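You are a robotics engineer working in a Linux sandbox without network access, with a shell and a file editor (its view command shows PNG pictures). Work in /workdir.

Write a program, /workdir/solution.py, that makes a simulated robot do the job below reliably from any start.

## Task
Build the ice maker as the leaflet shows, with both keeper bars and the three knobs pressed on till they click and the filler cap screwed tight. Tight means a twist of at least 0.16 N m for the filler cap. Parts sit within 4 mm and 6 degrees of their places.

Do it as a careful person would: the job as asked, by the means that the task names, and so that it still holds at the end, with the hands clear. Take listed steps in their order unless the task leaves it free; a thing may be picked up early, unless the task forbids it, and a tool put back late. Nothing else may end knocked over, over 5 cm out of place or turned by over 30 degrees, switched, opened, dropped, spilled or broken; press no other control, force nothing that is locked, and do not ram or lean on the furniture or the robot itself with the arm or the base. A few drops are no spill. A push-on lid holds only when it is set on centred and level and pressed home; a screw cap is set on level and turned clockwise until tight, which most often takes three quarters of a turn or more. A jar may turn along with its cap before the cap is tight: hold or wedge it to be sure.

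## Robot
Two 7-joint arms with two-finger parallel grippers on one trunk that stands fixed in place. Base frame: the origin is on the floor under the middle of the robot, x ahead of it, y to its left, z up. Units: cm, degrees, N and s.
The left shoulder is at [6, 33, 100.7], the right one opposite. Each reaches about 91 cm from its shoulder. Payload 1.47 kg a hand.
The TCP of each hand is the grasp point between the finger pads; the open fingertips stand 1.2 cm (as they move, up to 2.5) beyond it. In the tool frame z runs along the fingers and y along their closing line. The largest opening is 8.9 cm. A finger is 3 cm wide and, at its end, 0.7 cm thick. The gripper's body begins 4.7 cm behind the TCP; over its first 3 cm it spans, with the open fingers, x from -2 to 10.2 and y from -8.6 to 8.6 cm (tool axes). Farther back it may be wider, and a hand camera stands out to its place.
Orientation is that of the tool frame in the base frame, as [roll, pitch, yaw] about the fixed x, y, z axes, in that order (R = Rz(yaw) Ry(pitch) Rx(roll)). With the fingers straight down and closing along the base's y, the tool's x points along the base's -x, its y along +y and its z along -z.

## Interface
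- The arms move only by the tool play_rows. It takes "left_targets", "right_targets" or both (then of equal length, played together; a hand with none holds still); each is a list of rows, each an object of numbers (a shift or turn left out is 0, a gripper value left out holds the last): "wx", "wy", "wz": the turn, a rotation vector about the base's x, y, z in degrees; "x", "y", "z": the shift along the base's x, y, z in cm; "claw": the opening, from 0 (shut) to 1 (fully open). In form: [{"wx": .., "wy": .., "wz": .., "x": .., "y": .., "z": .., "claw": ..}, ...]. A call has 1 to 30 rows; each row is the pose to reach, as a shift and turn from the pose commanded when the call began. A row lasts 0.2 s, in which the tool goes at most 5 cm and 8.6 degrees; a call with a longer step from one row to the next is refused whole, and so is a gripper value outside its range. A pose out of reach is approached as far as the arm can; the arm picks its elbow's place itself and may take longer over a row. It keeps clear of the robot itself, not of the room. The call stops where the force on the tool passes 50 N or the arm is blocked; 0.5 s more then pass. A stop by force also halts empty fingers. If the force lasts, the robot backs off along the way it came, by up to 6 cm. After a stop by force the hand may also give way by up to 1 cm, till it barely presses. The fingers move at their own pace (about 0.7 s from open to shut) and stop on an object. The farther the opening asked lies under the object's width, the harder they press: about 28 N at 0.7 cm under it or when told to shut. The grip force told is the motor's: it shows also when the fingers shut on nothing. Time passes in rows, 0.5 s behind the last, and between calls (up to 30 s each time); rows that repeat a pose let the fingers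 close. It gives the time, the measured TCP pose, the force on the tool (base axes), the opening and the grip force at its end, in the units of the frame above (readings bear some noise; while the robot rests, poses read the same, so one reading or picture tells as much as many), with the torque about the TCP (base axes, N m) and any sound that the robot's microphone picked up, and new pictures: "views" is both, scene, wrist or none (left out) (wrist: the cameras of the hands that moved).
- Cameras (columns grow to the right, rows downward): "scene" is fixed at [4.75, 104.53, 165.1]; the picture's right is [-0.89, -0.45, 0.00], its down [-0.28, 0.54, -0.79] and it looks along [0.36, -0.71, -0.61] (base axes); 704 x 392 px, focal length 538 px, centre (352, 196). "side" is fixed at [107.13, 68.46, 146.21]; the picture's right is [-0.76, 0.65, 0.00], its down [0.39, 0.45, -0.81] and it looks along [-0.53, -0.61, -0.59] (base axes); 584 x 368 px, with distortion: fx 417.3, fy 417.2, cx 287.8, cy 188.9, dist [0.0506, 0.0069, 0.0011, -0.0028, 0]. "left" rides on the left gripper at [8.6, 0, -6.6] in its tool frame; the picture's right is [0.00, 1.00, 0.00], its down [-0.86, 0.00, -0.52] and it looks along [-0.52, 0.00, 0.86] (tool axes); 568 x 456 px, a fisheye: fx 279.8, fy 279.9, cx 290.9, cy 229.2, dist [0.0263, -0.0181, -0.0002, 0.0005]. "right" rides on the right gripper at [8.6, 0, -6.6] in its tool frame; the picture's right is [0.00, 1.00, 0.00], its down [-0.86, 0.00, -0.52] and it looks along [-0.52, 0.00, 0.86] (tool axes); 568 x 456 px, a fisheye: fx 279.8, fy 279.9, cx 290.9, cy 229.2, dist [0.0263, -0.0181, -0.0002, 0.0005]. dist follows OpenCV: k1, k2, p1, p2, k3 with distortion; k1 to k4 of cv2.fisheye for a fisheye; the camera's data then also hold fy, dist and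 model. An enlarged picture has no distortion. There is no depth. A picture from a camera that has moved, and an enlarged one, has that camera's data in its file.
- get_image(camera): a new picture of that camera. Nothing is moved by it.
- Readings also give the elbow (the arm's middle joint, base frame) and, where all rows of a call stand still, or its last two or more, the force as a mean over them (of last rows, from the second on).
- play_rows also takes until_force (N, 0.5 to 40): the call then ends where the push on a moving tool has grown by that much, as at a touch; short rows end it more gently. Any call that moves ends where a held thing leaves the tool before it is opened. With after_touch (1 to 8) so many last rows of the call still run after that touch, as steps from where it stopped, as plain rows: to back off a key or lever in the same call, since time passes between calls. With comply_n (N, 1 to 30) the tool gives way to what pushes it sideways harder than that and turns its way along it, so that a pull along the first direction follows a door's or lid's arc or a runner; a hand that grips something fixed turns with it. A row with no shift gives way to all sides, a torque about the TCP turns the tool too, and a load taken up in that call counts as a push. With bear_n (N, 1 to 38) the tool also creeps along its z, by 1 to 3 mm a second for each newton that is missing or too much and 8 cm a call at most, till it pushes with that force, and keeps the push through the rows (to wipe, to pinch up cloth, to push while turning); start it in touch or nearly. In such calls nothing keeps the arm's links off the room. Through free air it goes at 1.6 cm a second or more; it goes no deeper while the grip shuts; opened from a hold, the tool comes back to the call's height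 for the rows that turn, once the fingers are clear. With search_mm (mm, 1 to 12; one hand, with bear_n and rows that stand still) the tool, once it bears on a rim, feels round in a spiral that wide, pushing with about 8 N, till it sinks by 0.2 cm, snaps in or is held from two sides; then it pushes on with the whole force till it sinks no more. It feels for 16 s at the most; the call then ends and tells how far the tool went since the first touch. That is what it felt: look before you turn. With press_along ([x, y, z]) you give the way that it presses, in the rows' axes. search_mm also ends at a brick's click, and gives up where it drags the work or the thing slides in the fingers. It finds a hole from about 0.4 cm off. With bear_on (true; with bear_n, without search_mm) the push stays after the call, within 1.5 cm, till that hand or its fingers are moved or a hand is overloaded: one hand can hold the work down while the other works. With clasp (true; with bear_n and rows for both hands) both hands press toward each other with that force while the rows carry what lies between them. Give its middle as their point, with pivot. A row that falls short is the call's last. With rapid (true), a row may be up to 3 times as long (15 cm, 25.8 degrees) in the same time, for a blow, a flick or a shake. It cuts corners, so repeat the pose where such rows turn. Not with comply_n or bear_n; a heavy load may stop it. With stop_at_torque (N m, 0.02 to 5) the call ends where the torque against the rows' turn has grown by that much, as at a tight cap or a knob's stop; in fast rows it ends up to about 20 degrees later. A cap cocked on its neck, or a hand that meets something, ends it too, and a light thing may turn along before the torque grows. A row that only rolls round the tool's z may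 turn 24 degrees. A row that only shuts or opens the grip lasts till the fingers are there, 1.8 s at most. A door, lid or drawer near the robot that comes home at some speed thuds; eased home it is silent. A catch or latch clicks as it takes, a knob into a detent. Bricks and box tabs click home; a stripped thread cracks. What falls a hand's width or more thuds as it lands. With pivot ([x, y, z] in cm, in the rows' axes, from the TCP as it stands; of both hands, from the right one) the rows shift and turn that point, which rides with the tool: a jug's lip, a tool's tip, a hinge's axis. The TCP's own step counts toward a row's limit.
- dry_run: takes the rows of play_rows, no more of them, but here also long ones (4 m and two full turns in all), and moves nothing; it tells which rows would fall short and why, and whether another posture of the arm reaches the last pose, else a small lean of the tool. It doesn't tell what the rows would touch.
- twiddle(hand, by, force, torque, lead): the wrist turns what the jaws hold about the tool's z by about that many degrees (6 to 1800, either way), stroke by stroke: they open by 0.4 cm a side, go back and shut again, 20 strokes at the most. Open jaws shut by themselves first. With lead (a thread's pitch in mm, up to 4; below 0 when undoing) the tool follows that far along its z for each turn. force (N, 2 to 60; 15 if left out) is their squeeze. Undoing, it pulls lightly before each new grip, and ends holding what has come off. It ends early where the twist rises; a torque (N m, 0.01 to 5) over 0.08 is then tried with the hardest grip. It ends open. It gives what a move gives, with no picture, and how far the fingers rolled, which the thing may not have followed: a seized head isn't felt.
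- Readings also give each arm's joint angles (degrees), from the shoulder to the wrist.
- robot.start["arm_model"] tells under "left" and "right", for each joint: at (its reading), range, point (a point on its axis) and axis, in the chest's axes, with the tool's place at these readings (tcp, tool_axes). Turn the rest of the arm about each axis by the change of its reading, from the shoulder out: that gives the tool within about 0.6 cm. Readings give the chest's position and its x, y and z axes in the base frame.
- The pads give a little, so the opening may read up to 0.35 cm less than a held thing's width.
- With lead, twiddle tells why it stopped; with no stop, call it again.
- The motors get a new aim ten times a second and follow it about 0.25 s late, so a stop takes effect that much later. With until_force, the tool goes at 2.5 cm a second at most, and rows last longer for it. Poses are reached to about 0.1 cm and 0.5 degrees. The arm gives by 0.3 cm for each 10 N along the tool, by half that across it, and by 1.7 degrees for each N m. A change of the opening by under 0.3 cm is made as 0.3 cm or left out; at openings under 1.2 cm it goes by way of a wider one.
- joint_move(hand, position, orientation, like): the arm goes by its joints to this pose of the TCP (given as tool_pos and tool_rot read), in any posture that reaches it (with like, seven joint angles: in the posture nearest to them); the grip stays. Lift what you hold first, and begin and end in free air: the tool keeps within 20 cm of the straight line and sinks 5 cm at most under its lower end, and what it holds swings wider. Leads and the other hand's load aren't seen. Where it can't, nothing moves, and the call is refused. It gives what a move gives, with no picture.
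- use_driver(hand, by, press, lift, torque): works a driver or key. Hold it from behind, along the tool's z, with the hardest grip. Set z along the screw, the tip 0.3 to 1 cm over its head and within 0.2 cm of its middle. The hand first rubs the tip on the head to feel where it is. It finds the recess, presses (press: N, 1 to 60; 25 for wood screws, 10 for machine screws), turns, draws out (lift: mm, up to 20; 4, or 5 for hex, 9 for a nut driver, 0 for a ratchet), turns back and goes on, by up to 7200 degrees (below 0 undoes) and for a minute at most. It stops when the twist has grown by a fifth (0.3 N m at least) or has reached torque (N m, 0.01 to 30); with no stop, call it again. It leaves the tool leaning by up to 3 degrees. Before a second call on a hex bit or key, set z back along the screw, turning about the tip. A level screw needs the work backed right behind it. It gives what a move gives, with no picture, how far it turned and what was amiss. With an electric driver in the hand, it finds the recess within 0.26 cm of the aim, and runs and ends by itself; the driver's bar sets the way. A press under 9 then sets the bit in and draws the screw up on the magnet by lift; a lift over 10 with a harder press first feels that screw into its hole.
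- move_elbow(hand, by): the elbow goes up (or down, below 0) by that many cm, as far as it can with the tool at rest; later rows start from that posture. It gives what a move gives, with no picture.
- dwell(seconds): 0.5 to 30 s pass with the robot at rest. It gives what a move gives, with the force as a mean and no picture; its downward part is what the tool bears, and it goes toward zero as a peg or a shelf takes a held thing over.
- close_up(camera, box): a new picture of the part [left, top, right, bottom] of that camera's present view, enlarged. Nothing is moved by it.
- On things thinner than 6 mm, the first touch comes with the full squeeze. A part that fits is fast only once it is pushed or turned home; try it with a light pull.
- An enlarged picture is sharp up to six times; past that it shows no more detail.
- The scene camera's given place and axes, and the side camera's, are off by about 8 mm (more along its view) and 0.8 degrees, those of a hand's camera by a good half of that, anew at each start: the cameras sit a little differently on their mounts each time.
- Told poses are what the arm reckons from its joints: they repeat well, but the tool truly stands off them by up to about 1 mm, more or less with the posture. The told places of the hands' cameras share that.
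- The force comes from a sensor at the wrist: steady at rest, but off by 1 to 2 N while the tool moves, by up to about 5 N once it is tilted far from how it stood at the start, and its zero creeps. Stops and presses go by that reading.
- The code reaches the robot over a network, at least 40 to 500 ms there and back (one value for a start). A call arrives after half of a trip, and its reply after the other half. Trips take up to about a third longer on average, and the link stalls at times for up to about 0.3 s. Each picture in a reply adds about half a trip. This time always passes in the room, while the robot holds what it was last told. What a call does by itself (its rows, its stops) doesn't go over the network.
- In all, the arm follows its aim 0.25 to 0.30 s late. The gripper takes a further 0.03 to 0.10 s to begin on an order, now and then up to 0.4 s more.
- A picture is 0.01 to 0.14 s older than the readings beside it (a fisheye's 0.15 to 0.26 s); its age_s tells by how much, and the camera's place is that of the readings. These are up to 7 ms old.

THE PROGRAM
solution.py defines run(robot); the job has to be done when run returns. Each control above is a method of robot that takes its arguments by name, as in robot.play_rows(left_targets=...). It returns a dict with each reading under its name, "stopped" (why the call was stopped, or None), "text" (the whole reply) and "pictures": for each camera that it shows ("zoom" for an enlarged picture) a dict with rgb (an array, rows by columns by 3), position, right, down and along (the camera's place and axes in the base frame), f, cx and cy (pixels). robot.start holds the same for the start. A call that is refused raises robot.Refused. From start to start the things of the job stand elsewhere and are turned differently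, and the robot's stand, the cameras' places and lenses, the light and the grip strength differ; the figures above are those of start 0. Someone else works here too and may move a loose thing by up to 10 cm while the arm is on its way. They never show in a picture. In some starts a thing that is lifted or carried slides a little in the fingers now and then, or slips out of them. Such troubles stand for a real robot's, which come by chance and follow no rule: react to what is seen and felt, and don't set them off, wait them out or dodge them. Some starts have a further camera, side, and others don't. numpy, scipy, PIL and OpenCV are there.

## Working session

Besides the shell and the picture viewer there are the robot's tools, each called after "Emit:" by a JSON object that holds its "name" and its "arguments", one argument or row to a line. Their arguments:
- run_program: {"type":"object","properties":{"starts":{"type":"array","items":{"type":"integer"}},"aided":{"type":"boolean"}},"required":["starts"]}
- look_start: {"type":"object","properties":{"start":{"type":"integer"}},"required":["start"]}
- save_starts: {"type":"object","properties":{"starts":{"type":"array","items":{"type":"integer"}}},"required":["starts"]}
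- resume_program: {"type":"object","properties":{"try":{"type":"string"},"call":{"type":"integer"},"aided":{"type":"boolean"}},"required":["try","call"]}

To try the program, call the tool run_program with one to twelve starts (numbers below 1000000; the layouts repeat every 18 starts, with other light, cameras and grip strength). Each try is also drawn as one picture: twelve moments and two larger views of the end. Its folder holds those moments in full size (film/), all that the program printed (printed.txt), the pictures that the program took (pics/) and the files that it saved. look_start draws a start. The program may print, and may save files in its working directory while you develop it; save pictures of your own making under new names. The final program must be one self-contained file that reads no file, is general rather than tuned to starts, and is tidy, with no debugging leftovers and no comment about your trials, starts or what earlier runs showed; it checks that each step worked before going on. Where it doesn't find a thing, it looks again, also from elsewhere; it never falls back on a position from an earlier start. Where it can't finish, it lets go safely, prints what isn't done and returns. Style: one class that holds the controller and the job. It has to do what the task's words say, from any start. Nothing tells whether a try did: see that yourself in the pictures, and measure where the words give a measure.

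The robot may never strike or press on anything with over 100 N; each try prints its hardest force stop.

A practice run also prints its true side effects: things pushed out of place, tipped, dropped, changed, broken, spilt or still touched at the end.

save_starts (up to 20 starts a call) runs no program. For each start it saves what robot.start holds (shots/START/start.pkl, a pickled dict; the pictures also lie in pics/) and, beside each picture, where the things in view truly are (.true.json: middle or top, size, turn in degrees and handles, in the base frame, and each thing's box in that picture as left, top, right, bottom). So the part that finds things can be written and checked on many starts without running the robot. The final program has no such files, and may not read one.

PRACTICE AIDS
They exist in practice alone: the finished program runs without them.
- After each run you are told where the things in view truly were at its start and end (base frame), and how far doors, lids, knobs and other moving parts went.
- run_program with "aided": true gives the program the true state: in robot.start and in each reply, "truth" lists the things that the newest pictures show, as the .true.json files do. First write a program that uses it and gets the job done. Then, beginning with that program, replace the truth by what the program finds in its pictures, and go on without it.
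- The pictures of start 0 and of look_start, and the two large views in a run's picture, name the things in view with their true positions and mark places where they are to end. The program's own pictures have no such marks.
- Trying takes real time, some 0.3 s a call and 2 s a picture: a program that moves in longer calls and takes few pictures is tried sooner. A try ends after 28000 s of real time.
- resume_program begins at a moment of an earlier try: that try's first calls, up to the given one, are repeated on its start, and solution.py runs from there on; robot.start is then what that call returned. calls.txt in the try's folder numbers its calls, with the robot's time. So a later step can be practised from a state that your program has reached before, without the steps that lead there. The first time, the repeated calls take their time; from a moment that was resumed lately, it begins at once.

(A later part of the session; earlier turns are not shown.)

```bash
cd /workdir; cat p1_geometry.py
```

```text
"""Builds the ice maker: drawer, trays, keeper bars, knobs, cover, strainer and filler cap.

Every part has an edge model, which is searched for and fitted in the pictures of the hand
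cameras. Poses are 4x4 matrices; units are cm, degrees and N.
"""
from types import SimpleNamespace as Record

import cv2
import numpy as np
from scipy.optimize import least_squares
from scipy.spatial.transform import Rotation

# ---------------------------------------------------------------------------- geometry

X, Y, Z = np.eye(3)
inv = np.linalg.inv
norm = np.linalg.norm


def vec(*values):
    return np.array(values, float)


def unit(v):
    return v / np.maximum(norm(v, axis=-1, keepdims=True), 1e-9)


def pose(place=(0, 0, 0), turn=(0, 0, 0)):
    """The pose (or stack of poses) with this place and rotation vector."""
    place, turn = np.broadcast_arrays(np.array(place, float), np.array(turn, float))
    m = np.zeros(place.shape[:-1] + (4, 4))
    m[..., :3, :3] = Rotation.from_rotvec(turn.copy(), degrees=True).as_matrix()
    m[..., :3, 3] = place
    m[..., 3, 3] = 1
    return m


def turn_of(m):
    return Rotation.from_matrix(m[:3, :3]).as_rotvec(degrees=True)


def yaw_of(m):
    return np.degrees(np.arctan2(m[1, 0], m[0, 0]))


def heading_of(tool):
    return np.degrees(np.arctan2(-tool[0, 1], tool[1, 1]))


def angle_between(u, v):
    return np.degrees(np.arccos(np.clip(unit(u) @ unit(v), -1, 1)))


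def carried(m, points):
    return np.asarray(points, float) @ m[:3, :3].T + m[:3, 3]


def shifted(m, shift):
    return pose(shift) @ m


def raised_to(m, height):
    return shifted(m, Z * max(0, height - m[2, 3]))


def levelled(m, height=None):
    return pose((*m[:2, 3], m[2, 3] if height is None else height), Z * yaw_of(m))


def spun(m, yaw):
    """The pose turned about the upright through its own place."""
    return pose(m[:3, 3], Z * yaw) @ shifted(m, -m[:3, 3])


def gap(a, b):
    """Distance and angle between two poses."""
    return norm(a[:3, 3] - b[:3, 3]), norm(turn_of(b @ inv(a)))


def is_near(a, b, distance, angle):
    return all(np.less(gap(a, b), (distance, angle)))


def between(a, b, share):
    m = pose(turn=turn_of(b @ inv(a)) * share) @ a
    m[:3, 3] = a[:3, 3] + (b[:3, 3] - a[:3, 3]) * share
    return m


def downward(place, heading, lean=0):
    """A tool pose, fingers down, with the camera looking toward `heading`.

    A positive lean tips the fingers toward the side that the camera rides on.
    """
    return pose(place, Z * heading) @ pose(turn=Y * (180 + lean))


def rectangle(x0, x1, y0, y1, z=0):
    """Points about a centimetre apart that fill a level rectangle."""
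    xs, ys = (np.linspace(a, b, round(b - a) + 1) for a, b in ((x0, x1), (y0, y1)))
    return vec(*[(x, y, z) for x in xs for y in ys])


def swivel(joints):
    """How far (radians) the elbow is swung from upright round the line from shoulder to wrist."""
    along = unit(joints[4] - joints[0])
    up, elbow = unit(Z - along * along[2]), joints[3] - joints[0]
    return np.arctan2(elbow @ np.cross(up, along), elbow @ up)


# ---------------------------------------------------------------------------- part models
# An edge point is a row (place, tangent, bulge). With a bulge it stands for the outline of a
# rod of that radius round the place. A solid is a convex set of rows (normal, offset).

def line(a, b, bulge=0.0, pitch=0.25):
    a, b = vec(*a), vec(*b)
    n = max(1, int(norm(b - a) / pitch + 0.4))
    places = a + (b - a) * ((np.arange(n) + 0.5) / n)[:, None]
    return np.c_[places, np.tile(unit(b - a), (n, 1)), np.full(n, bulge)]


def rod(a, b, radius, pitch=0.25):
    return np.r_[line(a, b, radius, pitch), line(a, b, -radius, pitch)]


def ring(centre, radius, axis=Z, n=32):
    u = unit(np.cross(axis, X if abs(axis[0]) < 0.5 else Y))
    v = np.cross(axis, u)
    a = (np.arange(n)[:, None] + 0.5) * 2 * np.pi / n
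    return np.c_[vec(*centre) + radius * (np.cos(a) * u + np.sin(a) * v),
                 np.cos(a) * v - np.sin(a) * u, np.zeros(n)]


def rim(hx, hy, z, corner, bulges=(0,)):
    """The four sides of a level rectangle, short of its corners. A bulge above 0 is outward."""
    sides = [((s * hx, s * (corner - hy), z), (s * hx, s * (hy - corner), z)) for s in (-1, 1)]
    sides += [((s * (hx - corner), s * hy, z), (s * (corner - hx), s * hy, z)) for s in (-1, 1)]
    return np.concatenate([line(a, b, bulge) for a, b in sides for bulge in bulges])


def box(x0, x1, y0, y1, z0, z1):
    corners = vec((x0, y0, z0), (x1, y1, z1))
    return np.c_[np.r_[np.eye(3), -np.eye(3)], np.r_[corners.max(0), -corners.min(0)]]


def drum(a, b, radius):
    a, b = vec(*a), vec(*b)
    axis = unit(b - a)
    normals = ring((0, 0, 0), 1, axis, 16)[:, :3]
    return np.r_[np.c_[normals, normals @ a + 0.98 * radius],
                 [np.r_[axis, axis @ b], np.r_[-axis, -axis @ a]]]


def model(edges, solids, colour, marks, key=(), halo=0.0, is_busy=False):
    """`marks` are points that show the colour, and `halo` is a distance from the middle at which
    it does not show. `key` edges tell which way round a part lies. On a busy part, ribs and
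    shading give faint edges everywhere."""
    rows = np.concatenate([*edges, *key])
    is_key = np.arange(len(rows)) >= sum(len(e) for e in edges)
    return Record(edges=rows, key=is_key, solids=solids, colour=colour, halo=halo, is_busy=is_busy,
                  marks=np.concatenate(marks)[:, :3])


def frame_model():
    """Origin under the middle; the drawer opening faces -y."""
    edges, marks = [], []
    solids = [box(-10.6, 10.6, -6.2, 7, 0, 0.5), box(-10.6, 10.6, 6.6, 7, 0, 7.9)]
    for s in (-1, 1):
        solids += [box(s * 10.2, s * 10.6, -7, 7, 0, 12),
                   box(-10.6, 10.6, s * 5.6, s * 7, 5.4, 7.9)]
        edges += [line((s * x, -6.8, z), (s * x, 6.8, z))
                  for x, z in ((10.6, 12), (10.2, 12), (10.6, 0))]
        edges += [line((-10.2, s * 5.6, 5.4), (10.2, s * 5.6, 5.4)),
                  line((-10.6, s * 7, 0), (10.6, s * 7, 0))]
        marks += [line((-9, s * 6.3, 7), (9, s * 6.3, 7), pitch=2)]
        for t in (-1, 1):
            edges += [line((s * 10.6, t * 7, 0.2), (s * 10.6, t * 7, 11.7)),
                      line((s * 10.2, t * 7, 9.5), (s * 10.2, t * 7, 11.7)),
                      rod((t * 3.3, s * 6.3, 9.3), (t * 3.3, s * 6.3, 9.85), 0.3, 0.15)]
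            for a, b in ((0.68, 5.92), (7.28, 10.2)):
                solids.append(box(t * a, t * b, s * 5.6, s * 7, 7.9, 9.2))
                edges += [line((t * (a + 0.1), s * y, 9.2), (t * (b - 0.1), s * y, 9.2))
                          for y in (5.6, 7)]
            for x in (-6.6, 0, 6.6):
                edges.append(line((x + t * 0.68, s * 5.7, 9.2), (x + t * 0.68, s * 6.9, 9.2)))
                edges += [line((x + t * 0.43, s * y, 8.1), (x + t * 0.43, s * y, 8.9))
                          for y in (5.6, 7)]
    edges.append(line((-10.2, -7, 5.4), (10.2, -7, 5.4)))
    return model(edges, solids, "plain", marks)


def drawer_model():
    """Origin under the middle of the bin; the handle is at -y."""
    handle = [rod((s * 2.39, -7.89, 1.6), (s * 2.39, -7.89, 2.7), 0.1) for s in (-1, 1)]
    for z in (1.4, 2.95):
        handle.append(rod((-2.1, -7.89, z), (2.1, -7.89, z), 0.1))
        handle += [rod((s * 2.39, -7.6, z), (s * 2.39, -6.75, z), 0.1) for s in (-1, 1)]
    solids = [box(-2.49, 2.49, -7.89, -6.6, 1.4, 2.95), box(-2.39, 2.39, -7.99, -6.6, 1.4, 2.95),
              box(-2.39, 2.39, -7.89, -6.6, 1.3, 3.05)]
    edges = [rim(9.98, 6.59, 4.35, 0.8), rim(9.7, 6.31, 4.3, 0.5), rim(9.72, 6.37, 0.23, 0.8)]
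    return model(edges, solids, "blue", [line((-2, -7.4, 2.6), (2, -7.4, 2.6), pitch=0.5)], handle)


def tray_model():
    """Origin under the middle of the cups; the long shaft points to -y."""
    lip = rim(2.715, 5.22, 2.12, 0.7, (0.095, -0.095))
    edges = [lip[abs(lip[:, 0]) > 0.8], rim(2.35, 4.8, 0.05, 0.6, (0.1,)),
             rod((0, -7, 1.77), (0, -5.75, 1.77), 0.4), rod((0, 5.75, 1.77), (0, 6.8, 1.77), 0.4),
             ring((0, 6.92, 1.77), 0.37, Y, 10), rod((0, -2.2, 3.32), (0, 2.2, 3.32), 0.21)]
    for s in (-1, 1):
        edges += [rod((0, s * 2.3, 2.35), (0, s * 2.3, 3.15), 0.21),
                  rod((0, s * 2.8, 1.98), (0, s * 4.8, 1.98), 0.21),
                  ring((0, s * 5.42, 1.77), 0.68, Y, 12)]
        edges += [rod((s * 0.45, y, 1.95), (s * 2.2, y, 1.95), 0.13) for y in (-2.6, 0, 2.6)]
    key = [rod((0, -9, 1.77), (0, -7.3, 1.77), 0.4), ring((0, -9.18, 1.77), 0.37, Y, 10)]
    solids = [box(-2.5, 2.5, -4.9, 4.9, 0.1, 1), box(-2.63, 2.63, -5.13, 5.13, 1, 1.76),
              box(-0.17, 0.17, -2.4, 2.4, 0, 3.36), box(-0.17, 0.17, -5.3, 5.3, 0, 2),
              drum((0, -9.18, 1.77), (0, -5.3, 1.77), 0.4),
              drum((0, 5.3, 1.77), (0, 6.92, 1.77), 0.4)]
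    marks = [line((x, -4, 1.5), (x, 4, 1.5), pitch=2) for x in (-1.5, 1.5)]
    marks.append(line((0, -9, 1.77), (0, -7.2, 1.77), pitch=0.4))
    return model(edges, solids, "blue", marks, key)


def shaft_model():
    """The sides of a tray's long shaft, which stay in place whichever way the tray has play."""
    return model([rod((0, -8.8, 1.77), (0, -7.2, 1.77), 0.4, 0.12)], [], "blue", [[(0, -8, 1.77)]])


def bar_model():
    """Origin under the middle; the bar runs along x and its holes along z."""
    edges = [rim(10.02, 0.72, z, 0.15) for z in (0.05, 1.18)]
    edges += [line((x, y, 0.1), (x, y, 1.1)) for x in (-10.02, 10.02) for y in (-0.72, 0.72)]
    return model(edges, [box(-10.02, 10.02, -0.72, 0.72, 0.05, 1.18)], "plain",
                 [line((-9.6, 0, 0.8), (9.6, 0, 0.8), pitch=2.2)],
                 [ring((x, 0, 1.18), 0.32, Z, 12) for x in (-3.3, 3.3)])


def knob_model():
    """Origin in the middle; the bore opens toward +y, and a seam runs round the other end."""
    edges = [rod((0, -0.6, 0), (0, 0.9, 0), 1.38, 0.12), ring((0, -1.1, 0), 1.18, Y)]
    edges += [ring((0, y, 0), 1.38, Y) for y in (-0.9, -0.48, 1.11)]
    solids = [drum((0, -0.9, 0), (0, 1.11, 0), 1.38), drum((0, -1.1, 0), (0, 1.1, 0), 1.17)]
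    return model(edges, solids, "blue", [ring((0, y, 0), 0.7, Y, 4) for y in (-0.5, 0.5)],
                 [ring((0, 1.11, 0), 0.61, Y, 16)], halo=2.2, is_busy=True)


def cover_model():
    """Origin in the middle of the skirt's lower edge."""
    edges = [rim(10.73, 7.13, 1.8, 0.6, (0.285,)), rim(11, 7.4, 0, 0.7),
             rod((0, 0, 2.3), (0, 0, 3.7), 2.1), ring((0, 0, 4), 2.09)]
    solids = [box(-11, 11, -7.4, 7.4, 0, 1.8), box(-10.73, 10.73, -7.13, 7.13, 0, 2.08),
              drum((0, 0, 2), (0, 0, 4), 2.09)]
    return model(edges, solids, "plain", [ring((0, 0, 2), 5.5, Z, 10)], [ring((0, 0, 4), 1.64)])


def strainer_model():
    """Origin under the basket; the stem points up."""
    edges = [ring((0, 0, 1.73), 1.97, Z, 64), ring((0, 0, 1.5), 1.97, Z, 40),
             ring((0, 0, 1.73), 1.34, Z, 40), ring((0, 0, 0.1), 1.55, Z, 48),
             rod((0, 0, 0.3), (0, 0, 1.4), 1.55, 0.15)]
    key = [rod((0, 0, 1.8), (0, 0, 2.8), 0.51, 0.15), ring((0, 0, 2.94), 0.46, Z, 16)]
    solids = [drum((0, 0, 1.5), (0, 0, 1.73), 1.97), drum((0, 0, 0.1), (0, 0, 1.73), 1.55),
              drum((0, 0, 1.73), (0, 0, 2.94), 0.48)]
    return model(edges, solids, "green", [ring((0, 0, 1.7), 1.65, Z, 10)], key)


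def cap_model():
    """Origin in the middle of the open end."""
    edges = [rod((0, 0, 0.3), (0, 0, 2.6), 2.5, 0.15), ring((0, 0, 0), 2.5, Z, 48),
             ring((0, 0, 2.86), 2.5, Z, 48), ring((0, 0, 3.08), 2.31, Z, 48)]
    solids = [drum((0, 0, 0), (0, 0, 2.86), 2.5), drum((0, 0, 0), (0, 0, 3.08), 2.31)]
    return model(edges, solids, "blue", [ring((0, 0, 2.5), 1.8, Z, 10)],
                 [ring((0, 0, 0), 2.13, Z, 48)], halo=3.6)


def placed(shape, m):
    """The model of a part that lies at this pose."""
    edges = np.c_[carried(m, shape.edges[:, :3]), shape.edges[:, 3:6] @ m[:3, :3].T,
                  shape.edges[:, 6]]
    solids = [(solid * (1, 1, 1, -1)) @ inv(m) * (1, 1, 1, -1) for solid in shape.solids]
    return model([edges[~shape.key]], solids, shape.colour, [carried(m, shape.marks)],
                 [edges[shape.key]], shape.halo, shape.is_busy)


def joined(members, fillers=()):
    """One model from several. Fillers only hide; without them the first gives the colour."""
    solids = [solid for member in [*members, *fillers] for solid in member.solids]
    marks = members[0].marks[:0] if fillers else members[0].marks
    return model([member.edges for member in members], solids, members[0].colour, [marks])


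# ---------------------------------------------------------------------------- the hand

FULL_OPENING = 8.9
CAMERA_MOUNT = pose((8.6, 0, -6.6), Y * -31.1) @ pose(turn=Z * 90)


def fingertip(opening):
    """How far the fingertips stand beyond the TCP."""
    return 2.5 - 1.3 * (opening / FULL_OPENING) ** 2.5


def hand_solids(opening):
    """What hides things from the hand's own camera, in tool axes."""
    half, tip = opening / 2, fingertip(opening)
    solids = [box(-2, 2.6, -4.5, 4.5, -9, -4.7)]
    for s in (-1, 1):
        solids += [box(-1.5, 1.5, s * half, s * (half + 0.75), -3, tip),
                   box(-1.5, 1.5, s * half, s * (half + 1.3), -3, tip - 1.8),
                   box(-1.8, 1.8, s * half, s * (half + 2.8), -5, tip - 4)]
    return solids


def hand_outline(opening, closed):
    """Points over the hand's leading faces, in tool axes, that must stay clear while it grips."""
    half, tip, body = opening / 2, fingertip(closed), 6.6 + opening / 4.5
    side = np.r_[rectangle(-1.5, 1.5, half, half + 0.8, tip),
                 rectangle(-1.5, 1.5, half + 1.3, half + 1.3, tip - 2),
                 rectangle(-1.8, 1.8, half + 2.6, half + 2.6, -2)]
    return np.r_[side, side * (1, -1, 1), rectangle(-2, 2, -body, body, -4.7),
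                 rectangle(3, 5, -4.5, 4.5, -4.7), rectangle(6, 10.2, -2.5, 2.5, -4.7),
                 rectangle(11.5, 11.5, -2.5, 2.5, -7)]


def clearance(points, solids):
    return min((points @ s[:, :3].T - s[:, 3]).max(1).min() for s in solids)
```

```bash
cd /workdir; cat p2_vision.py
```

```text
# ---------------------------------------------------------------------------- vision

BINS = 8  # edge directions told apart; one more map holds a colour


def make_view(picture, tool, mount, opening):
    image = cv2.GaussianBlur(picture["rgb"].astype(np.float32), (0, 0), 0.7)
    grain = np.median(contrast(image[:, 1:] - image[:, :-1], image[:, 1:]))
    return Record(image=image, f=picture["f"], centre=vec(picture["cx"], picture["cy"]),
                  tool=tool, camera=tool @ mount, opening=opening,
                  faint=max(0.006, 1.2 * grain))


def project(view, points):
    local = (points - view.camera[:3, 3]) @ view.camera[:3, :3]
    return view.centre + view.f * local[..., :2] / np.maximum(local[..., 2:], 1e-3)


def sample(image, pixels):
    pixels = pixels.astype(np.float32)
    return cv2.remap(image, pixels[..., 0], pixels[..., 1], cv2.INTER_LINEAR,
                     borderMode=cv2.BORDER_REPLICATE)


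def contrast(change, colour):
    return norm(change, axis=-1) / (norm(colour, axis=-1) + 60)


def blueness(image):
    return (image[..., 2] - image[..., 0]) / (image[..., 2] + image[..., 0] + 10)


def has_colour(image, colour):
    """How well each pixel shows the colour, from 0 to 1."""
    red, green, blue = np.moveaxis(image, -1, 0)
    if colour == "blue":
        level = (blueness(image) - 0.1) / 0.1
    elif colour == "green":
        level = ((green - np.maximum(red, blue)) / (green + 10) - 0.08) / 0.1
    else:
        level = (0.24 - abs(blueness(image))) / 0.08
    return np.clip(level, 0, 1)


def feature_maps(image, colour):
    """Edge strength by direction of the edge's normal, and the colour, each from 0 to 1."""
    gx, gy = cv2.Sobel(image, -1, 1, 0) / 8, cv2.Sobel(image, -1, 0, 1) / 8
    u = cv2.GaussianBlur((gx * gx - gy * gy).sum(2), (0, 0), 0.7)
    v = cv2.GaussianBlur((2 * gx * gy).sum(2), (0, 0), 0.7)
    size = np.hypot(u, v) + 1e-6
    strength = size / (norm(image, axis=2) + 60) ** 2
    strength = strength / (strength + 0.02 ** 2)
    maps = [strength * np.clip((u * np.cos(a) + v * np.sin(a)) / size, 0, 1) ** 2
            for a in np.arange(BINS) * 2 * np.pi / BINS]
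    return np.array(maps + [has_colour(image, colour)], np.float32)


def direction_bin(tangent):
    normal = np.arctan2(tangent[..., 0], -tangent[..., 1])
    return np.round(normal * BINS / np.pi).astype(int) % BINS


def widened(maps, radius):
    """The maps made tolerant of a shift by this many pixels."""
    radius = max(1, round(radius))
    disc = cv2.getStructuringElement(cv2.MORPH_ELLIPSE, (2 * radius + 1,) * 2)
    edges = [cv2.GaussianBlur(cv2.dilate(m, disc), (0, 0), 0.7 * radius) for m in maps[:BINS]]
    return np.array(edges + [cv2.GaussianBlur(maps[BINS], (0, 0), 0.7 * radius)])


def hidden(points, eye, solids, grow):
    """Which points have one of the solids, grown by that much, between them and the eye."""
    out = np.zeros(len(points), bool)
    for solid in solids:
        room = solid[:, 3] + grow - points @ solid[:, :3].T
        rate = (eye - points) @ solid[:, :3].T
        t = room / np.where(abs(rate) < 1e-9, 1e-9, rate)
        enter = np.where(rate < 0, t, 0).max(1)
        out |= enter < np.where(rate >= 0, t, 1).min(1).clip(None, 1)
    return out


def in_sight(view, points, blockers):
    """Which points are in the picture and not behind the hand or a (solids, pose, grow)."""
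    eye = view.camera[:3, 3]
    pixels = project(view, points)
    seen = ((pixels > 4) & (pixels < vec(*view.image.shape[1::-1]) - 5)).all(1)
    for solids, m, grow in [(hand_solids(view.opening), view.tool, 0.12), *blockers]:
        back = inv(m)
        seen[seen] = ~hidden(carried(back, points[seen]), carried(back, eye), solids, grow)
    return seen


def outline(edges, m, eye):
    """Places and tangents of a model's edge points as they show from the eye."""
    places, tangents, bulge = carried(m, edges[:, :3]), edges[:, 3:6] @ m[:3, :3].T, edges[:, 6:]
    toward = eye - places
    toward -= tangents * (toward * tangents).sum(1, keepdims=True)
    distance = norm(toward, axis=1, keepdims=True) + 1e-9
    toward /= distance
    sine = np.clip(bulge / distance, -0.9, 0.9)
    offset = np.cross(tangents, toward) * np.sqrt(1 - sine ** 2) + toward * sine
    return places + bulge * offset, tangents


def visible_edges(view, shape, m, others):
    eye = view.camera[:3, 3]
    places, tangents = outline(shape.edges, m, eye)
    blockers = [(shape.solids, m, -0.04)] + [(o.solids, at, 0.05) for o, at in others]
    across = abs((unit(places - eye) * tangents).sum(1)) < 0.93
    return np.flatnonzero(across & in_sight(view, places, blockers))


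def visible_marks(view, shape, m, others):
    marks = carried(m, shape.marks)
    return marks[in_sight(view, marks, [(o.solids, at, 0.05) for o, at in others])]


def nearest_edges(view, places, tangents, reach):
    """For each model point its normal in the picture, the offset of the edge along that normal
    (pixels, within reach) and that edge's strength."""
    pixels = project(view, places)
    along = unit(project(view, places + 0.01 * tangents) - pixels)
    normals = along[:, ::-1] * (-1, 1)
    offsets = np.arange(-reach - 1, reach + 1.01, 0.5)
    rays = pixels[:, None] + offsets[None, :, None] * normals[:, None]
    profile = sum(sample(view.image, rays + k * along[:, None]) for k in (-1.5, 0, 1.5)) / 3
    slope = contrast(profile[:, 2:] - profile[:, :-2], profile[:, 1:-1])
    before, here, after = slope[:, :-2], slope[:, 1:-1], slope[:, 2:]
    strength = np.clip(here / view.faint - 1, 0, None)
    strength = strength / (strength + 4) * ((here > before) & (here >= after))
    offsets = offsets[2:-2]
    best = np.arange(len(places)), (strength * np.exp(-1.4 * (offsets / reach) ** 2)).argmax(1)
    a, b, c = before[best], here[best], after[best]
    fine = 0.25 * np.clip((a - c) / np.minimum(a - 2 * b + c, -1e-9), -1, 1)
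    return normals, offsets[best[1]] + fine, strength[best]


def pixel_size(view, m):
    """Centimetres to a pixel at a pose's place."""
    return max(6, (m[:3, 3] - view.camera[:3, 3]) @ view.camera[:3, 2]) / view.f


def displaced(guess, axes, offset):
    """The guess (or a stack) shifted along and turned about these axes by six numbers."""
    return axes @ pose(offset[..., :3], offset[..., 3:]) @ inv(axes) @ guess


def rough_offsets(view, shape, guess, spread, axes, others):
    """A few likely offsets from the guess, by a random search that narrows in rounds."""
    index = visible_edges(view, shape, guess, others)
    if len(index) < 12:
        return []
    random = np.random.default_rng(0)
    places, tangents = outline(shape.edges[random.permutation(index)[:140]], guess,
                               view.camera[:3, 3])
    layer = direction_bin(project(view, places + 0.01 * tangents) - project(view, places))
    marks = visible_marks(view, shape, guess, others)
    weights = np.r_[np.full(len(places), 1 / len(places)),
                    np.full(len(marks), 0.3 / max(1, len(marks)))]
    layer = np.r_[layer, np.full(len(marks), BINS)]
    points = carried(inv(guess), np.r_[places, marks])
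    half = cv2.resize(view.image, None, fx=0.5, fy=0.5, interpolation=cv2.INTER_AREA)
    maps = feature_maps(half, shape.colour)
    lever = np.sqrt((norm(places - axes[:3, 3], axis=1) ** 2).mean())
    per_cm = np.repeat([1, np.degrees(1 / lever)], 3)

    def scores(offsets, tolerant):
        poses = displaced(guess, axes, offsets)
        moved = points @ poses[:, :3, :3].transpose(0, 2, 1) + poses[:, None, :3, 3]
        pixels = np.clip(project(view, moved) / 2 + 0.25, 0, vec(*half.shape[1::-1]) - 1)
        columns, rows = np.moveaxis(pixels.astype(int), -1, 0)
        prior = 0.01 * ((offsets / spread) ** 2).sum(1)
        return tolerant[layer, rows, columns] @ weights - prior

    offsets = random.normal(size=(3000, 6)) * spread
    offsets[0] = 0
    for tolerance in (0.2, 0.12, 0.06):
        tolerant = widened(maps, tolerance / pixel_size(view, guess) / 2)
        for _ in range(2):
            best = offsets[np.argsort(-scores(offsets, tolerant))[:40]]
            step = np.minimum(0.5 * spread, tolerance * per_cm)
            children = np.repeat(best, 20, axis=0) + random.normal(size=(800, 6)) * step
            offsets = np.r_[best, children]
    kept = []
    for offset in best:
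        if all(norm((offset - other) / per_cm) > 0.25 for other in kept):
            kept.append(offset)
    return kept[:3]


def polish(view, shape, guess, spread, axes, others, offset):
    """Least-squares fit of the model's edges to the picture's, and how well they then agree."""
    eye = view.camera[:3, 3]
    size = pixel_size(view, guess)
    slack = max(1.1, 0.04 / size)
    for step, reach in enumerate(np.array([5, 4, 3, 2.5, 2, 2, 2]) * slack):
        m = displaced(guess, axes, offset)
        if step % 3 == 0:
            index = visible_edges(view, shape, m, others)
            if len(index) < 12:
                return None
        places, tangents = outline(shape.edges[index], m, eye)
        normals, miss, strength = nearest_edges(view, places, tangents, round(reach))
        pixels = project(view, places)
        pull = np.stack([((project(view, places + 1e-4 * e) - pixels) * normals).sum(1) / 1e-4
                         for e in np.eye(3)], 1)
        twist = np.radians(np.cross(places - carried(axes, offset[:3]), pull))
        jacobian = np.c_[pull @ axes[:3, :3], twist @ axes[:3, :3]]
        weight = strength / (1 + (miss / (0.3 * reach)) ** 2)
        weight *= min(1, 40 / (weight.sum() + 1e-9)) / (0.5 * slack) ** 2
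        certainty = jacobian.T @ (jacobian * weight[:, None])
        offset = offset + np.linalg.solve(certainty + np.diag(spread ** -2),
                                          jacobian.T @ (weight * miss) - offset / spread ** 2)
    m = displaced(guess, axes, offset)
    agrees = (abs(miss) < slack) & (strength > 0.08)
    key = agrees[shape.key[index]].mean() if shape.key[index].sum() > 5 else None
    marks = visible_marks(view, shape, m, others)
    tint = has_colour(sample(view.image, project(view, marks)[None]), shape.colour).mean() \
        if len(marks) else 1.0
    bonus = 0.5 * (strength * agrees).mean() - 0.22 if shape.is_busy else 0.1 * (key or 0)
    if shape.halo:
        middle = carried(m, shape.marks.mean(0))
        halo = project(view, ring(middle, shape.halo, unit(eye - middle), 12)[:, :3])
        tint -= has_colour(sample(view.image, halo[None]), shape.colour).mean()
    match = agrees.sum() / (len(index) + 10) - 0.005 * ((offset / spread) ** 2).sum()
    return Record(pose=m, offset=offset, agreement=agrees.mean(), count=len(index), tint=tint,
                  key=key, certainty=certainty, match=match, score=match + 0.3 * tint + bonus)


def best_of(fits):
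    return max(filter(None, fits), key=lambda found: found.score, default=None)


def favoured(*fits):
    """The first of the fits, unless the edges of a later one match clearly better."""
    best = None
    for found in filter(None, fits):
        if best is None or found.match > best.match + 0.05:
            best = found
    return best


def fit(view, shape, guess, spread, others=(), axes=None):
    """The best fit of a model near a guess, or None if too little of it is in sight.

    `spread` tells how far off the guess may be: three shifts along and three turns about `axes`
    (the base's axes at the guess's place unless given). `others` are (model, pose) in the way.
    """
    axes = pose(guess[:3, 3]) if axes is None else axes
    spread = vec(*spread)

    def best_from(offsets):
        return best_of(polish(view, shape, guess, spread, axes, others, o) for o in offsets)

    best = best_from(rough_offsets(view, shape, guess, spread, axes, others))
    if best is None or not 0.4 < best.agreement < 0.9:
        return best
    nudges = np.diag(np.minimum(spread, 0.12))[np.argsort(-spread[:3], kind="stable")[:2]]
    return best_of([best, best_from(best.offset + np.r_[nudges, -nudges])])


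def table_grid(centre, radius, height, cell):
    """Points of a level square grid: rows run along y and columns along x."""
    steps = np.arange(-radius, radius, cell)
    x, y = np.meshgrid(centre[0] + steps, centre[1] + steps)
    return np.dstack([x, y, np.full_like(x, height)])


def scan(view, shape, rest, centre, radius, yaws, count):
    """The likeliest poses of a part that lies as `rest` does, at any place and of these yaws.

    The picture is laid out flat at each height at which the model has level edges, and the
    model's points are summed there for all places at once.
    """
    cell, margin = 0.25, 56
    places, tangents = outline(shape.edges, rest, rest[:3, 3] + Z * 60)
    back = inv(rest)
    usable = ~hidden(carried(back, places), carried(back, rest[:3, 3] + Z * 60), shape.solids,
                     -0.04) & (abs(tangents[:, 2]) < 0.7)
    index = np.random.default_rng(0).permutation(np.flatnonzero(usable))[:110]
    marks = carried(rest, shape.marks)
    points = np.r_[places[index], marks] - rest[:3, 3] * (1, 1, 0)
    weights = np.r_[np.full(len(index), 1 / len(index)), np.full(len(marks), 0.4 / len(marks))]
    if shape.halo:
        points = np.r_[points, ring(points[len(index):].mean(0), shape.halo, Z, 12)[:, :3]]
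        weights = np.r_[weights, np.full(12, -0.05)]
    heights = np.round(points[:, 2])
    maps = {}
    for height in np.unique(heights):
        grid = table_grid(centre, radius, points[heights == height, 2].mean(), cell / 2)
        pixels = project(view, grid)
        inside = ((pixels > 0) & (pixels < view.image.shape[1::-1])).all(2)
        layers = widened(feature_maps(sample(view.image, pixels), shape.colour), 1) * inside
        maps[height] = np.pad(layers[:, ::2, ::2], ((0, 0), (margin,) * 2, (margin,) * 2))
    grid = grid[::2, ::2]
    n = len(grid)
    best, best_yaw = np.zeros((n, n), np.float32), np.zeros((n, n))
    for yaw in yaws:
        spin = pose(turn=Z * yaw)
        cells = np.round(carried(spin, points)[:, :2] / cell).astype(int) + margin
        layers = np.r_[direction_bin(carried(spin, tangents[index])),
                       np.full(len(points) - len(index), BINS)]
        total = np.zeros((n, n), np.float32)
        for (column, row), height, layer, weight in zip(cells, heights, layers, weights):
            cv2.scaleAdd(maps[height][layer, row:row + n, column:column + n], weight, total, total)
        best_yaw[total > best] = yaw
        best = np.maximum(best, total)
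    peaks = np.argwhere((best == cv2.dilate(best, np.ones((13, 13)))) & (best > 0.5))
    peaks = sorted(map(tuple, peaks), key=lambda peak: -best[peak])[:count]
    level = shifted(rest, rest[:3, 3] * (-1, -1, 0))
    return [pose(grid[peak] * (1, 1, 0), Z * best_yaw[peak]) @ level for peak in peaks]


def distinct(things, apart):
    """The records by falling score, without those that lie this near to a better one."""
    kept = []
    for thing in sorted(things, key=lambda t: -t.score):
        if all(norm((thing.pose - other.pose)[:2, 3]) > apart for other in kept):
            kept.append(thing)
    return kept
```

```bash
cd /workdir; sed -n 290,345p p3_job.py; grep -n "slipped\|left the tool\|keeper bar:" runs/026_start111/log.txt | cut -c1-200; cut -c1-260 runs/026_start111/log.txt | sed -n 345,403p
```

```text
        for _ in range(3):
            if not is_near(self.tool(hand), goal, 0.04, 0.25):
                self.go(hand, goal)

    def nudge(self, **shifts):
        """Shifts the aims of the named hands, however far a load holds the hands off them."""
        n = int(max(map(norm, shifts.values())) / 0.3) + 1
        shares = np.minimum(np.arange(1, n + 3) / n, 1)
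        self.command("play_rows", **{
            f"{hand}_targets": [dict(zip("xyz", (share * shift).tolist())) for share in shares]
            for hand, shift in shifts.items()})

    def set_opening(self, hand, opening):
        self.command("play_rows", **{f"{hand}_targets": [{"claw": opening / FULL_OPENING}]})

    def fly(self, hand, goal, opening=None):
        """Takes the empty hand to a pose: straight if near, else through the free air above."""
        if not is_near(self.tool(hand), goal, 8, 30):
            ceiling = self.table + 24
            if self.tool(hand)[2, 3] < ceiling - 1:
                start = self.tool(hand)
                self.move(hand, shifted(start, Z * min(6, ceiling - start[2, 3])),
                          self.within_reach(hand, raised_to(start, ceiling))[0], pace=4, rest=0)
            high, angles = self.within_reach(hand, raised_to(goal, ceiling))
            orientation = Rotation.from_matrix(high[:3, :3]).as_euler("xyz", True)
            try:
                self.command("joint_move", hand=hand, position=high[:3, 3].tolist(),
                             orientation=orientation.tolist(), like=angles.tolist())
            except self.robot.Refused:
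                self.move(hand, *self.route(hand, high, pose())[1:])
            if self.state["stopped"]:
                raise RuntimeError(self.state["stopped"])
        self.go(hand, goal, pace=4, opening=opening)

    def approach(self, part, tool):
        """Takes the hand, opened for a part, to a pose or as near above it as the frame allows."""
        if part is not FRAME:
            tool = self.cleared(tool, hand_outline(part.opening, part.opening), Z, 0.5)
        self.fly(part.hand, tool, part.opening)

    def park(self, hand):
        if gap(self.tool(hand), ARMS[hand].park)[0] > 2:
            self.fly(hand, ARMS[hand].park)

    # ------------------------------------------------------------------------ looking

    def look(self, hand, points, margin):
        """An enlarged picture from the hand's camera that takes in these points and a margin."""
        lens = self.robot.start["pictures"][hand]
        tool = self.tool(hand)
        rays = carried(inv(tool @ self.mounts[hand]), points)
        depths = np.maximum(rays[:, 2:], 3)
        low = np.maximum(((rays[:, :2] - margin) / depths).min(0), (-1.3, -1.3))
        high = np.minimum(((rays[:, :2] + margin) / depths).max(0), (1.3, 0.7))
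        low, high = np.minimum(low, high - 0.35), np.maximum(high, low + 0.35)
        flat = np.dstack(np.meshgrid(*np.linspace(low, high, 5).T))
338:   c199 play_ r [47.07, -1.54, 90.49] [179.8, 0.0, 0.1] F[0.1, -0.2, 0.0] T[0.03, 0.01, 0.0] w0.00 q[-76, -65, 84, 106, 65, 87, -3] e[-6, 113] t363  ['heard: thud', 'stopped in row 28 (right hand)
339:keeper bar: stopped in row 28 (right hand): the held thing left the tool; the commanded pose is now the measured one
358:keeper bar: the grip missed
378:keeper bar: the grip missed
399:keeper bar: the fingers met something
420:keeper bar: the fingers met something
443:keeper bar: the fingers met something
473:keeper bar: the fingers met something
493:keeper bar: the grip missed
522:keeper bar: the fingers met something
544:keeper bar: the grip missed
   c203 play_ r [41.31, 5.91, 96.83] [-179.8, -19.8, 0.2] F[0.0, -0.3, 0.6] T[0.01, 0.03, 0.01] w8.87 q[-46, -33, 89, 118, 25, 50, 32] e[-17, 125] t368  
    truth#32 [('frame', [47.2, 6.0, 80.0], 0.0, 0), ('drawer', [47.1, 5.3, 76.7], 0.0, 0)]
> bring keeper bar [0.0, -6.3, 9.2, 0]
   c205 play_ r [41.23, -1.51, 96.85] [-179.9, -20.0, 0.4] F[0.0, 0.3, 0.5] T[-0.05, 0.03, -0.01] w8.87 q[-32, -32, 72, 130, 25, 46, 25] e[-21, 126] t371  
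    truth#33 [('bar', [47.3, -5.2, 74.6], -176.0, 0)]
  spot#33 [('keeper barSide', [47.7, -0.4, 87.4], 0, 1.28), ('keeper barSide', [42.4, -0.5, 87.4], 0, 1.2)]
> examine keeper bar [47.7, -0.4, 87.4, 0] [47.3, -0.4, 86.8, 0]
   c207 play_ r [44.78, -0.41, 96.54] [179.8, -0.2, -0.1] F[0.2, -0.1, 0.2] T[0.01, 0.01, 0.0] w3.15 q[-72, -23, 103, 107, 24, 68, 22] e[-19, 127] t394  
    truth#34 []
    fit#34 keeper barSide at [48.25, -0.22, 86.91] [0.2, 0.0, 0.2] moved [0.54, 0.22, -0.46] [0.2, 0.0, -0.1] a0.81 n244 t0.89 k1.0 s1.13
   c209 play_ r [48.19, -0.24, 94.12] [-180.0, 0.1, 0.5] F[0.1, 0.2, 0.3] T[-0.03, 0.01, 0.0] w3.15 q[-84, -29, 111, 102, 29, 68, 17] e[-16, 125] t396  
   c210 play_ r [48.29, -0.26, 89.12] [-180.0, 0.1, 0.0] F[0.2, -0.1, 0.4] T[0.01, 0.02, 0.0] w3.15 q[-86, -33, 114, 106, 34, 62, 14] e[-14, 123] t399 {'until_force': 5} 
   c211 play_ r [48.29, -0.26, 89.13] [-180.0, 0.1, 0.0] F[0.2, 0.0, 0.4] T[0.0, 0.01, 0.0] w0.00 q[-86, -33, 114, 106, 34, 62, 14] e[-14, 123] t400  
keeper bar: the grip missed
> recover 
   c212 play_ r [48.29, -0.26, 89.13] [-180.0, 0.1, 0.0] F[0.1, 0.0, 0.4] T[0.0, 0.01, 0.0] w1.48 q[-86, -33, 114, 106, 34, 62, 14] e[-14, 123] t402  
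   c213 play_ r [48.21, -0.21, 94.13] [-179.9, 0.0, 0.4] F[0.0, 0.0, 0.2] T[0.0, -0.01, 0.0] w1.48 q[-84, -29, 111, 103, 29, 68, 17] e[-16, 125] t403  
> find_frame 
   c214 play_ r [48.23, -0.2, 97.96] [-179.9, 0.0, 0.3] F[0.2, 0.1, 0.2] T[-0.02, 0.02, -0.01] w1.48 q[-83, -27, 109, 98, 27, 73, 18] e[-17, 125] t404  
   c215 joint r [41.46, 5.94, 98.01] [-179.8, -19.9, -0.1] F[-0.5, 0.1, 0.4] T[-0.02, -0.04, 0.0] w1.48 q[-45, -33, 87, 116, 25, 52, 32] e[-17, 125] t406  
   c216 play_ r [41.39, 5.85, 96.84] [179.7, -20.1, 0.1] F[0.0, 0.1, 0.7] T[-0.02, 0.03, 0.0] w8.87 q[-46, -34, 89, 117, 25, 50, 32] e[-17, 124] t407  
    truth#35 [('frame', [47.2, 6.0, 80.0], 0.0, 0), ('drawer', [47.1, 5.3, 76.7], 0.0, 0)]
> bring keeper bar [0.0, -6.3, 9.2, 0]
   c218 play_ r [41.38, -1.48, 96.8] [-179.9, -19.8, 0.1] F[-0.1, 0.3, 0.6] T[-0.05, 0.02, -0.01] w8.87 q[-33, -32, 72, 130, 25, 47, 25] e[-20, 126] t411  
    truth#36 [('bar', [47.3, -5.2, 74.6], -176.0, 0)]
  spot#36 [('keeper barSide', [47.7, -0.5, 87.3], 0, 1.27), ('keeper barSide', [42.4, -0.5, 87.3], 0, 1.23)]
> examine keeper bar [47.7, -0.5, 87.3, 0] [47.2, -0.3, 86.8, 0]
   c220 play_ r [44.68, -0.48, 96.55] [179.9, -0.4, 0.2] F[0.1, 0.2, 0.3] T[-0.03, 0.01, 0.0] w3.15 q[-71, -22, 103, 108, 23, 68, 22] e[-19, 127] t436  
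    truth#37 []
    fit#37 keeper barSide at [48.27, -0.2, 86.96] [0.2, 0.0, 0.2] moved [0.54, 0.28, -0.36] [0.3, 0.0, 0.0] a0.84 n242 t0.89 k1.0 s1.16
   c222 play_ r [48.28, -0.23, 94.11] [180.0, 0.4, 0.1] F[0.1, 0.0, 0.5] T[0.0, 0.0, 0.0] w3.15 q[-85, -29, 111, 102, 29, 68, 17] e[-16, 125] t438  
   c223 play_ r [48.23, -0.24, 89.15] [-179.7, 0.0, 0.1] F[0.2, 0.1, 0.5] T[-0.01, 0.02, 0.0] w3.15 q[-86, -33, 114, 107, 34, 62, 14] e[-14, 124] t441 {'until_force': 5} 
   c224 play_ r [48.23, -0.24, 89.15] [-179.7, 0.0, 0.1] F[0.4, 0.0, 0.4] T[-0.01, 0.04, 0.0] w0.00 q[-86, -33, 114, 107, 34, 62, 14] e[-14, 124] t442  
keeper bar: the grip missed
> recover 
   c225 play_ r [48.23, -0.24, 89.16] [-179.7, 0.0, 0.1] F[0.3, -0.1, 0.5] T[0.0, 0.04, 0.0] w1.48 q[-86, -33, 114, 107, 34, 62, 14] e[-14, 124] t443  
   c226 play_ r [48.27, -0.19, 94.1] [-179.8, 0.2, 0.1] F[0.4, 0.1, 0.2] T[-0.02, 0.05, 0.0] w1.48 q[-85, -29, 112, 102, 29, 68, 17] e[-16, 125] t445  
> find_frame 
   c227 play_ r [48.28, -0.23, 98.02] [-179.8, 0.2, 0.1] F[0.3, 0.1, 0.0] T[-0.03, 0.03, 0.0] w1.48 q[-84, -27, 109, 98, 27, 73, 18] e[-17, 125] t446  
   c228 joint r [41.43, 5.94, 98.03] [-179.9, -20.1, 0.0] F[0.1, 0.3, 0.5] T[-0.05, 0.04, -0.01] w1.48 q[-45, -34, 87, 116, 25, 52, 32] e[-17, 125] t448  
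   c229 play_ r [41.35, 5.98, 96.84] [179.8, -19.8, 0.1] F[0.1, 0.2, 0.7] T[-0.03, 0.04, 0.0] w8.87 q[-46, -34, 89, 117, 25, 50, 32] e[-17, 124] t449  
    truth#38 [('frame', [47.2, 6.0, 80.0], 0.0, 0), ('drawer', [47.1, 5.3, 76.7], 0.0, 0)]
> bring keeper bar [0.0, -6.3, 9.2, 0]
   c231 play_ r [41.31, -1.51, 96.78] [-180.0, -19.9, 0.0] F[0.0, 0.6, 0.7] T[-0.09, 0.03, -0.01] w8.87 q[-32, -33, 72, 130, 25, 47, 25] e[-20, 126] t452  
    truth#39 [('bar', [47.3, -5.2, 74.6], -176.0, 0)]
  spot#39 [('keeper barSide', [42.4, -0.5, 87.3], 0, 1.22), ('keeper barSide', [48.1, -4.4, 80.9], 4, 1.2)]
> examine keeper bar [48.1, -4.4, 80.9, 4] [47.2, -0.4, 86.8, 0]
   c233 play_ r [41.3, -1.49, 98.08] [179.9, -19.9, 0.0] F[0.0, 0.1, 0.7] T[-0.03, 0.03, 0.0] w8.87 q[-32, -33, 71, 128, 24, 49, 25] e[-20, 126] t476  
   c234 joint r [45.13, -4.36, 97.98] [173.1, -0.2, 3.9] F[0.4, 0.1, 0.3] T[-0.02, 0.06, -0.01] w8.87 q[-68, -43, 86, 105, 36, 81, 5] e[-12, 122] t478  
   c235 play_ r [45.09, -4.35, 90.03] [173.1, 0.1, 4.0] F[0.4, 0.1, 0.2] T[-0.02, 0.06, -0.02] w3.19 q[-70, -46, 94, 113, 42, 71, 3] e[-11, 120] t479  
    truth#40 [('bar', [47.3, -5.2, 74.6], -176.0, 0)]
    fit#40 keeper barSide at [47.14, -4.84, 79.31] [-8.1, 3.0, 3.9] moved [-0.97, -0.44, -1.55] [-1.4, 3.2, -0.4] a0.80 n268 t1.00 k1.0 s1.06
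   c237 play_ r [47.49, -3.82, 89.46] [172.0, 3.0, 4.1] F[0.5, 0.0, 0.2] T[0.0, 0.07, -0.03] w3.19 q[-80, -47, 100, 104, 41, 75, 3] e[-10, 119] t481  
   c238 play_ r [47.45, -3.93, 85.47] [172.3, 3.7, 3.5] F[0.3, -0.3, 1.7] T[-0.01, 0.04, -0.02] w3.15 q[-82, -49, 104, 106, 44, 72, 2] e[-9, 118] t483 {'until_force': 5} ["stopped in row 3 (right hand): the force on the tool changed by as much as was asked; th
keeper bar: the fingers met something
> recover 
   c239 play_ r [47.41, -3.9, 85.44] [172.3, 3.7, 3.5] F[0.3, -0.1, 0.1] T[0.01, 0.04, -0.02] w4.67 q[-82, -49, 104, 106, 44, 72, 2] e[-9, 118] t484  
   c240 play_ r [47.48, -3.85, 89.49] [171.7, 2.6, 3.9] F[0.3, -0.2, 0.1] T[0.02, 0.04, -0.02] w4.67 q[-80, -47, 100, 104, 41, 75, 3] e[-10, 119] t486  
> find_frame 
```

```bash
cd /workdir; cat raw.py; cat tf.py; python raw.py v/a.png 3 0.8 026_start111:38 026_start111:39 026_start111:42 026_start111:43 026_start111:52 026_start111:53 2>&1 | tail -3
```

```text
# raw.py out cols scale run:n[:boost] ...
import sys,pickle,glob,cv2,numpy as np
out,cols,sc=sys.argv[1],int(sys.argv[2]),float(sys.argv[3]);ims=[];C={}
for a in sys.argv[4:]:
    r,n,*b=a.split(':')
    if r not in C: C[r]={l['n']:l for l in pickle.load(open(glob.glob(f'runs/{r}*')[0]+'/views.pkl','rb'))}
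    im=cv2.imdecode(C[r][int(n)]['pic']['rgb'],1)[...,::-1].copy()
    if b: im=(np.clip(im/160.,0,1)**.6*255).astype(np.uint8)
    s=int(568*sc);k=s/max(im.shape[:2]);im=cv2.resize(im,None,fx=k,fy=k,interpolation=cv2.INTER_AREA);t=np.zeros((s,s,3),np.uint8);t[:im.shape[0],:im.shape[1]]=im[:s,:s]
    cv2.putText(t,a[4:],(3,12),0,.4,(0,255,255));ims.append(t)
while len(ims)%cols: ims.append(ims[0]*0)
cv2.imwrite(out,np.vstack([np.hstack(ims[i:i+cols]) for i in range(0,len(ims),cols)]))
import sys,pickle,glob,time,cv2,numpy as np
from clean import *
def load(run):
    return {v['n']:v for v in pickle.load(open(glob.glob(f'runs/{run}*')[0]+'/views.pkl','rb'))}
def job_for(v):
    j=IceMakerJob.__new__(IceMakerJob);j.table=74.0;j.frame=v['frame'];j.built=[(UPRIGHT[n],s) for n,s in v['built']];j.loose=[];j.upset=True;j.left_at=v['left_at']
    return j,make_view(dict(v['pic'],rgb=cv2.imdecode(v['pic']['rgb'],1)),v['tool'],v['mount'],v['opening'])
if __name__=='__main__':
    V=load(sys.argv[1])
    for n in map(int,sys.argv[2:]):
        j,view=job_for(V[n]);t=[t for t in V[n]['truth'] if t['name'].endswith('frame')][0];print(n,t['centre'],t['yaw'])
        last=j.frame;asm=j.assembly();full=joined([FRAME.shape]+[placed(p.shape,s) for p,s in j.built if p is not DRAWER])
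        for name,m in (('asm',asm),('full',full)):
            t0=time.time();c=scan(view,m,pose(Z*74),last[:2,3],25,yaw_of(last)+np.arange(-87,90,3),6)
            for g in c+[pose((*t['centre'][:2],74),Z*t['yaw'])]:
                f=fit(view,asm,g,(.5,.5,.04,.1,.1,2));print('  ',name,np.round(g[:2,3],1),round(yaw_of(g)),f and (np.round(f.pose[:2,3],1),round(f.agreement,2),f.count))
```

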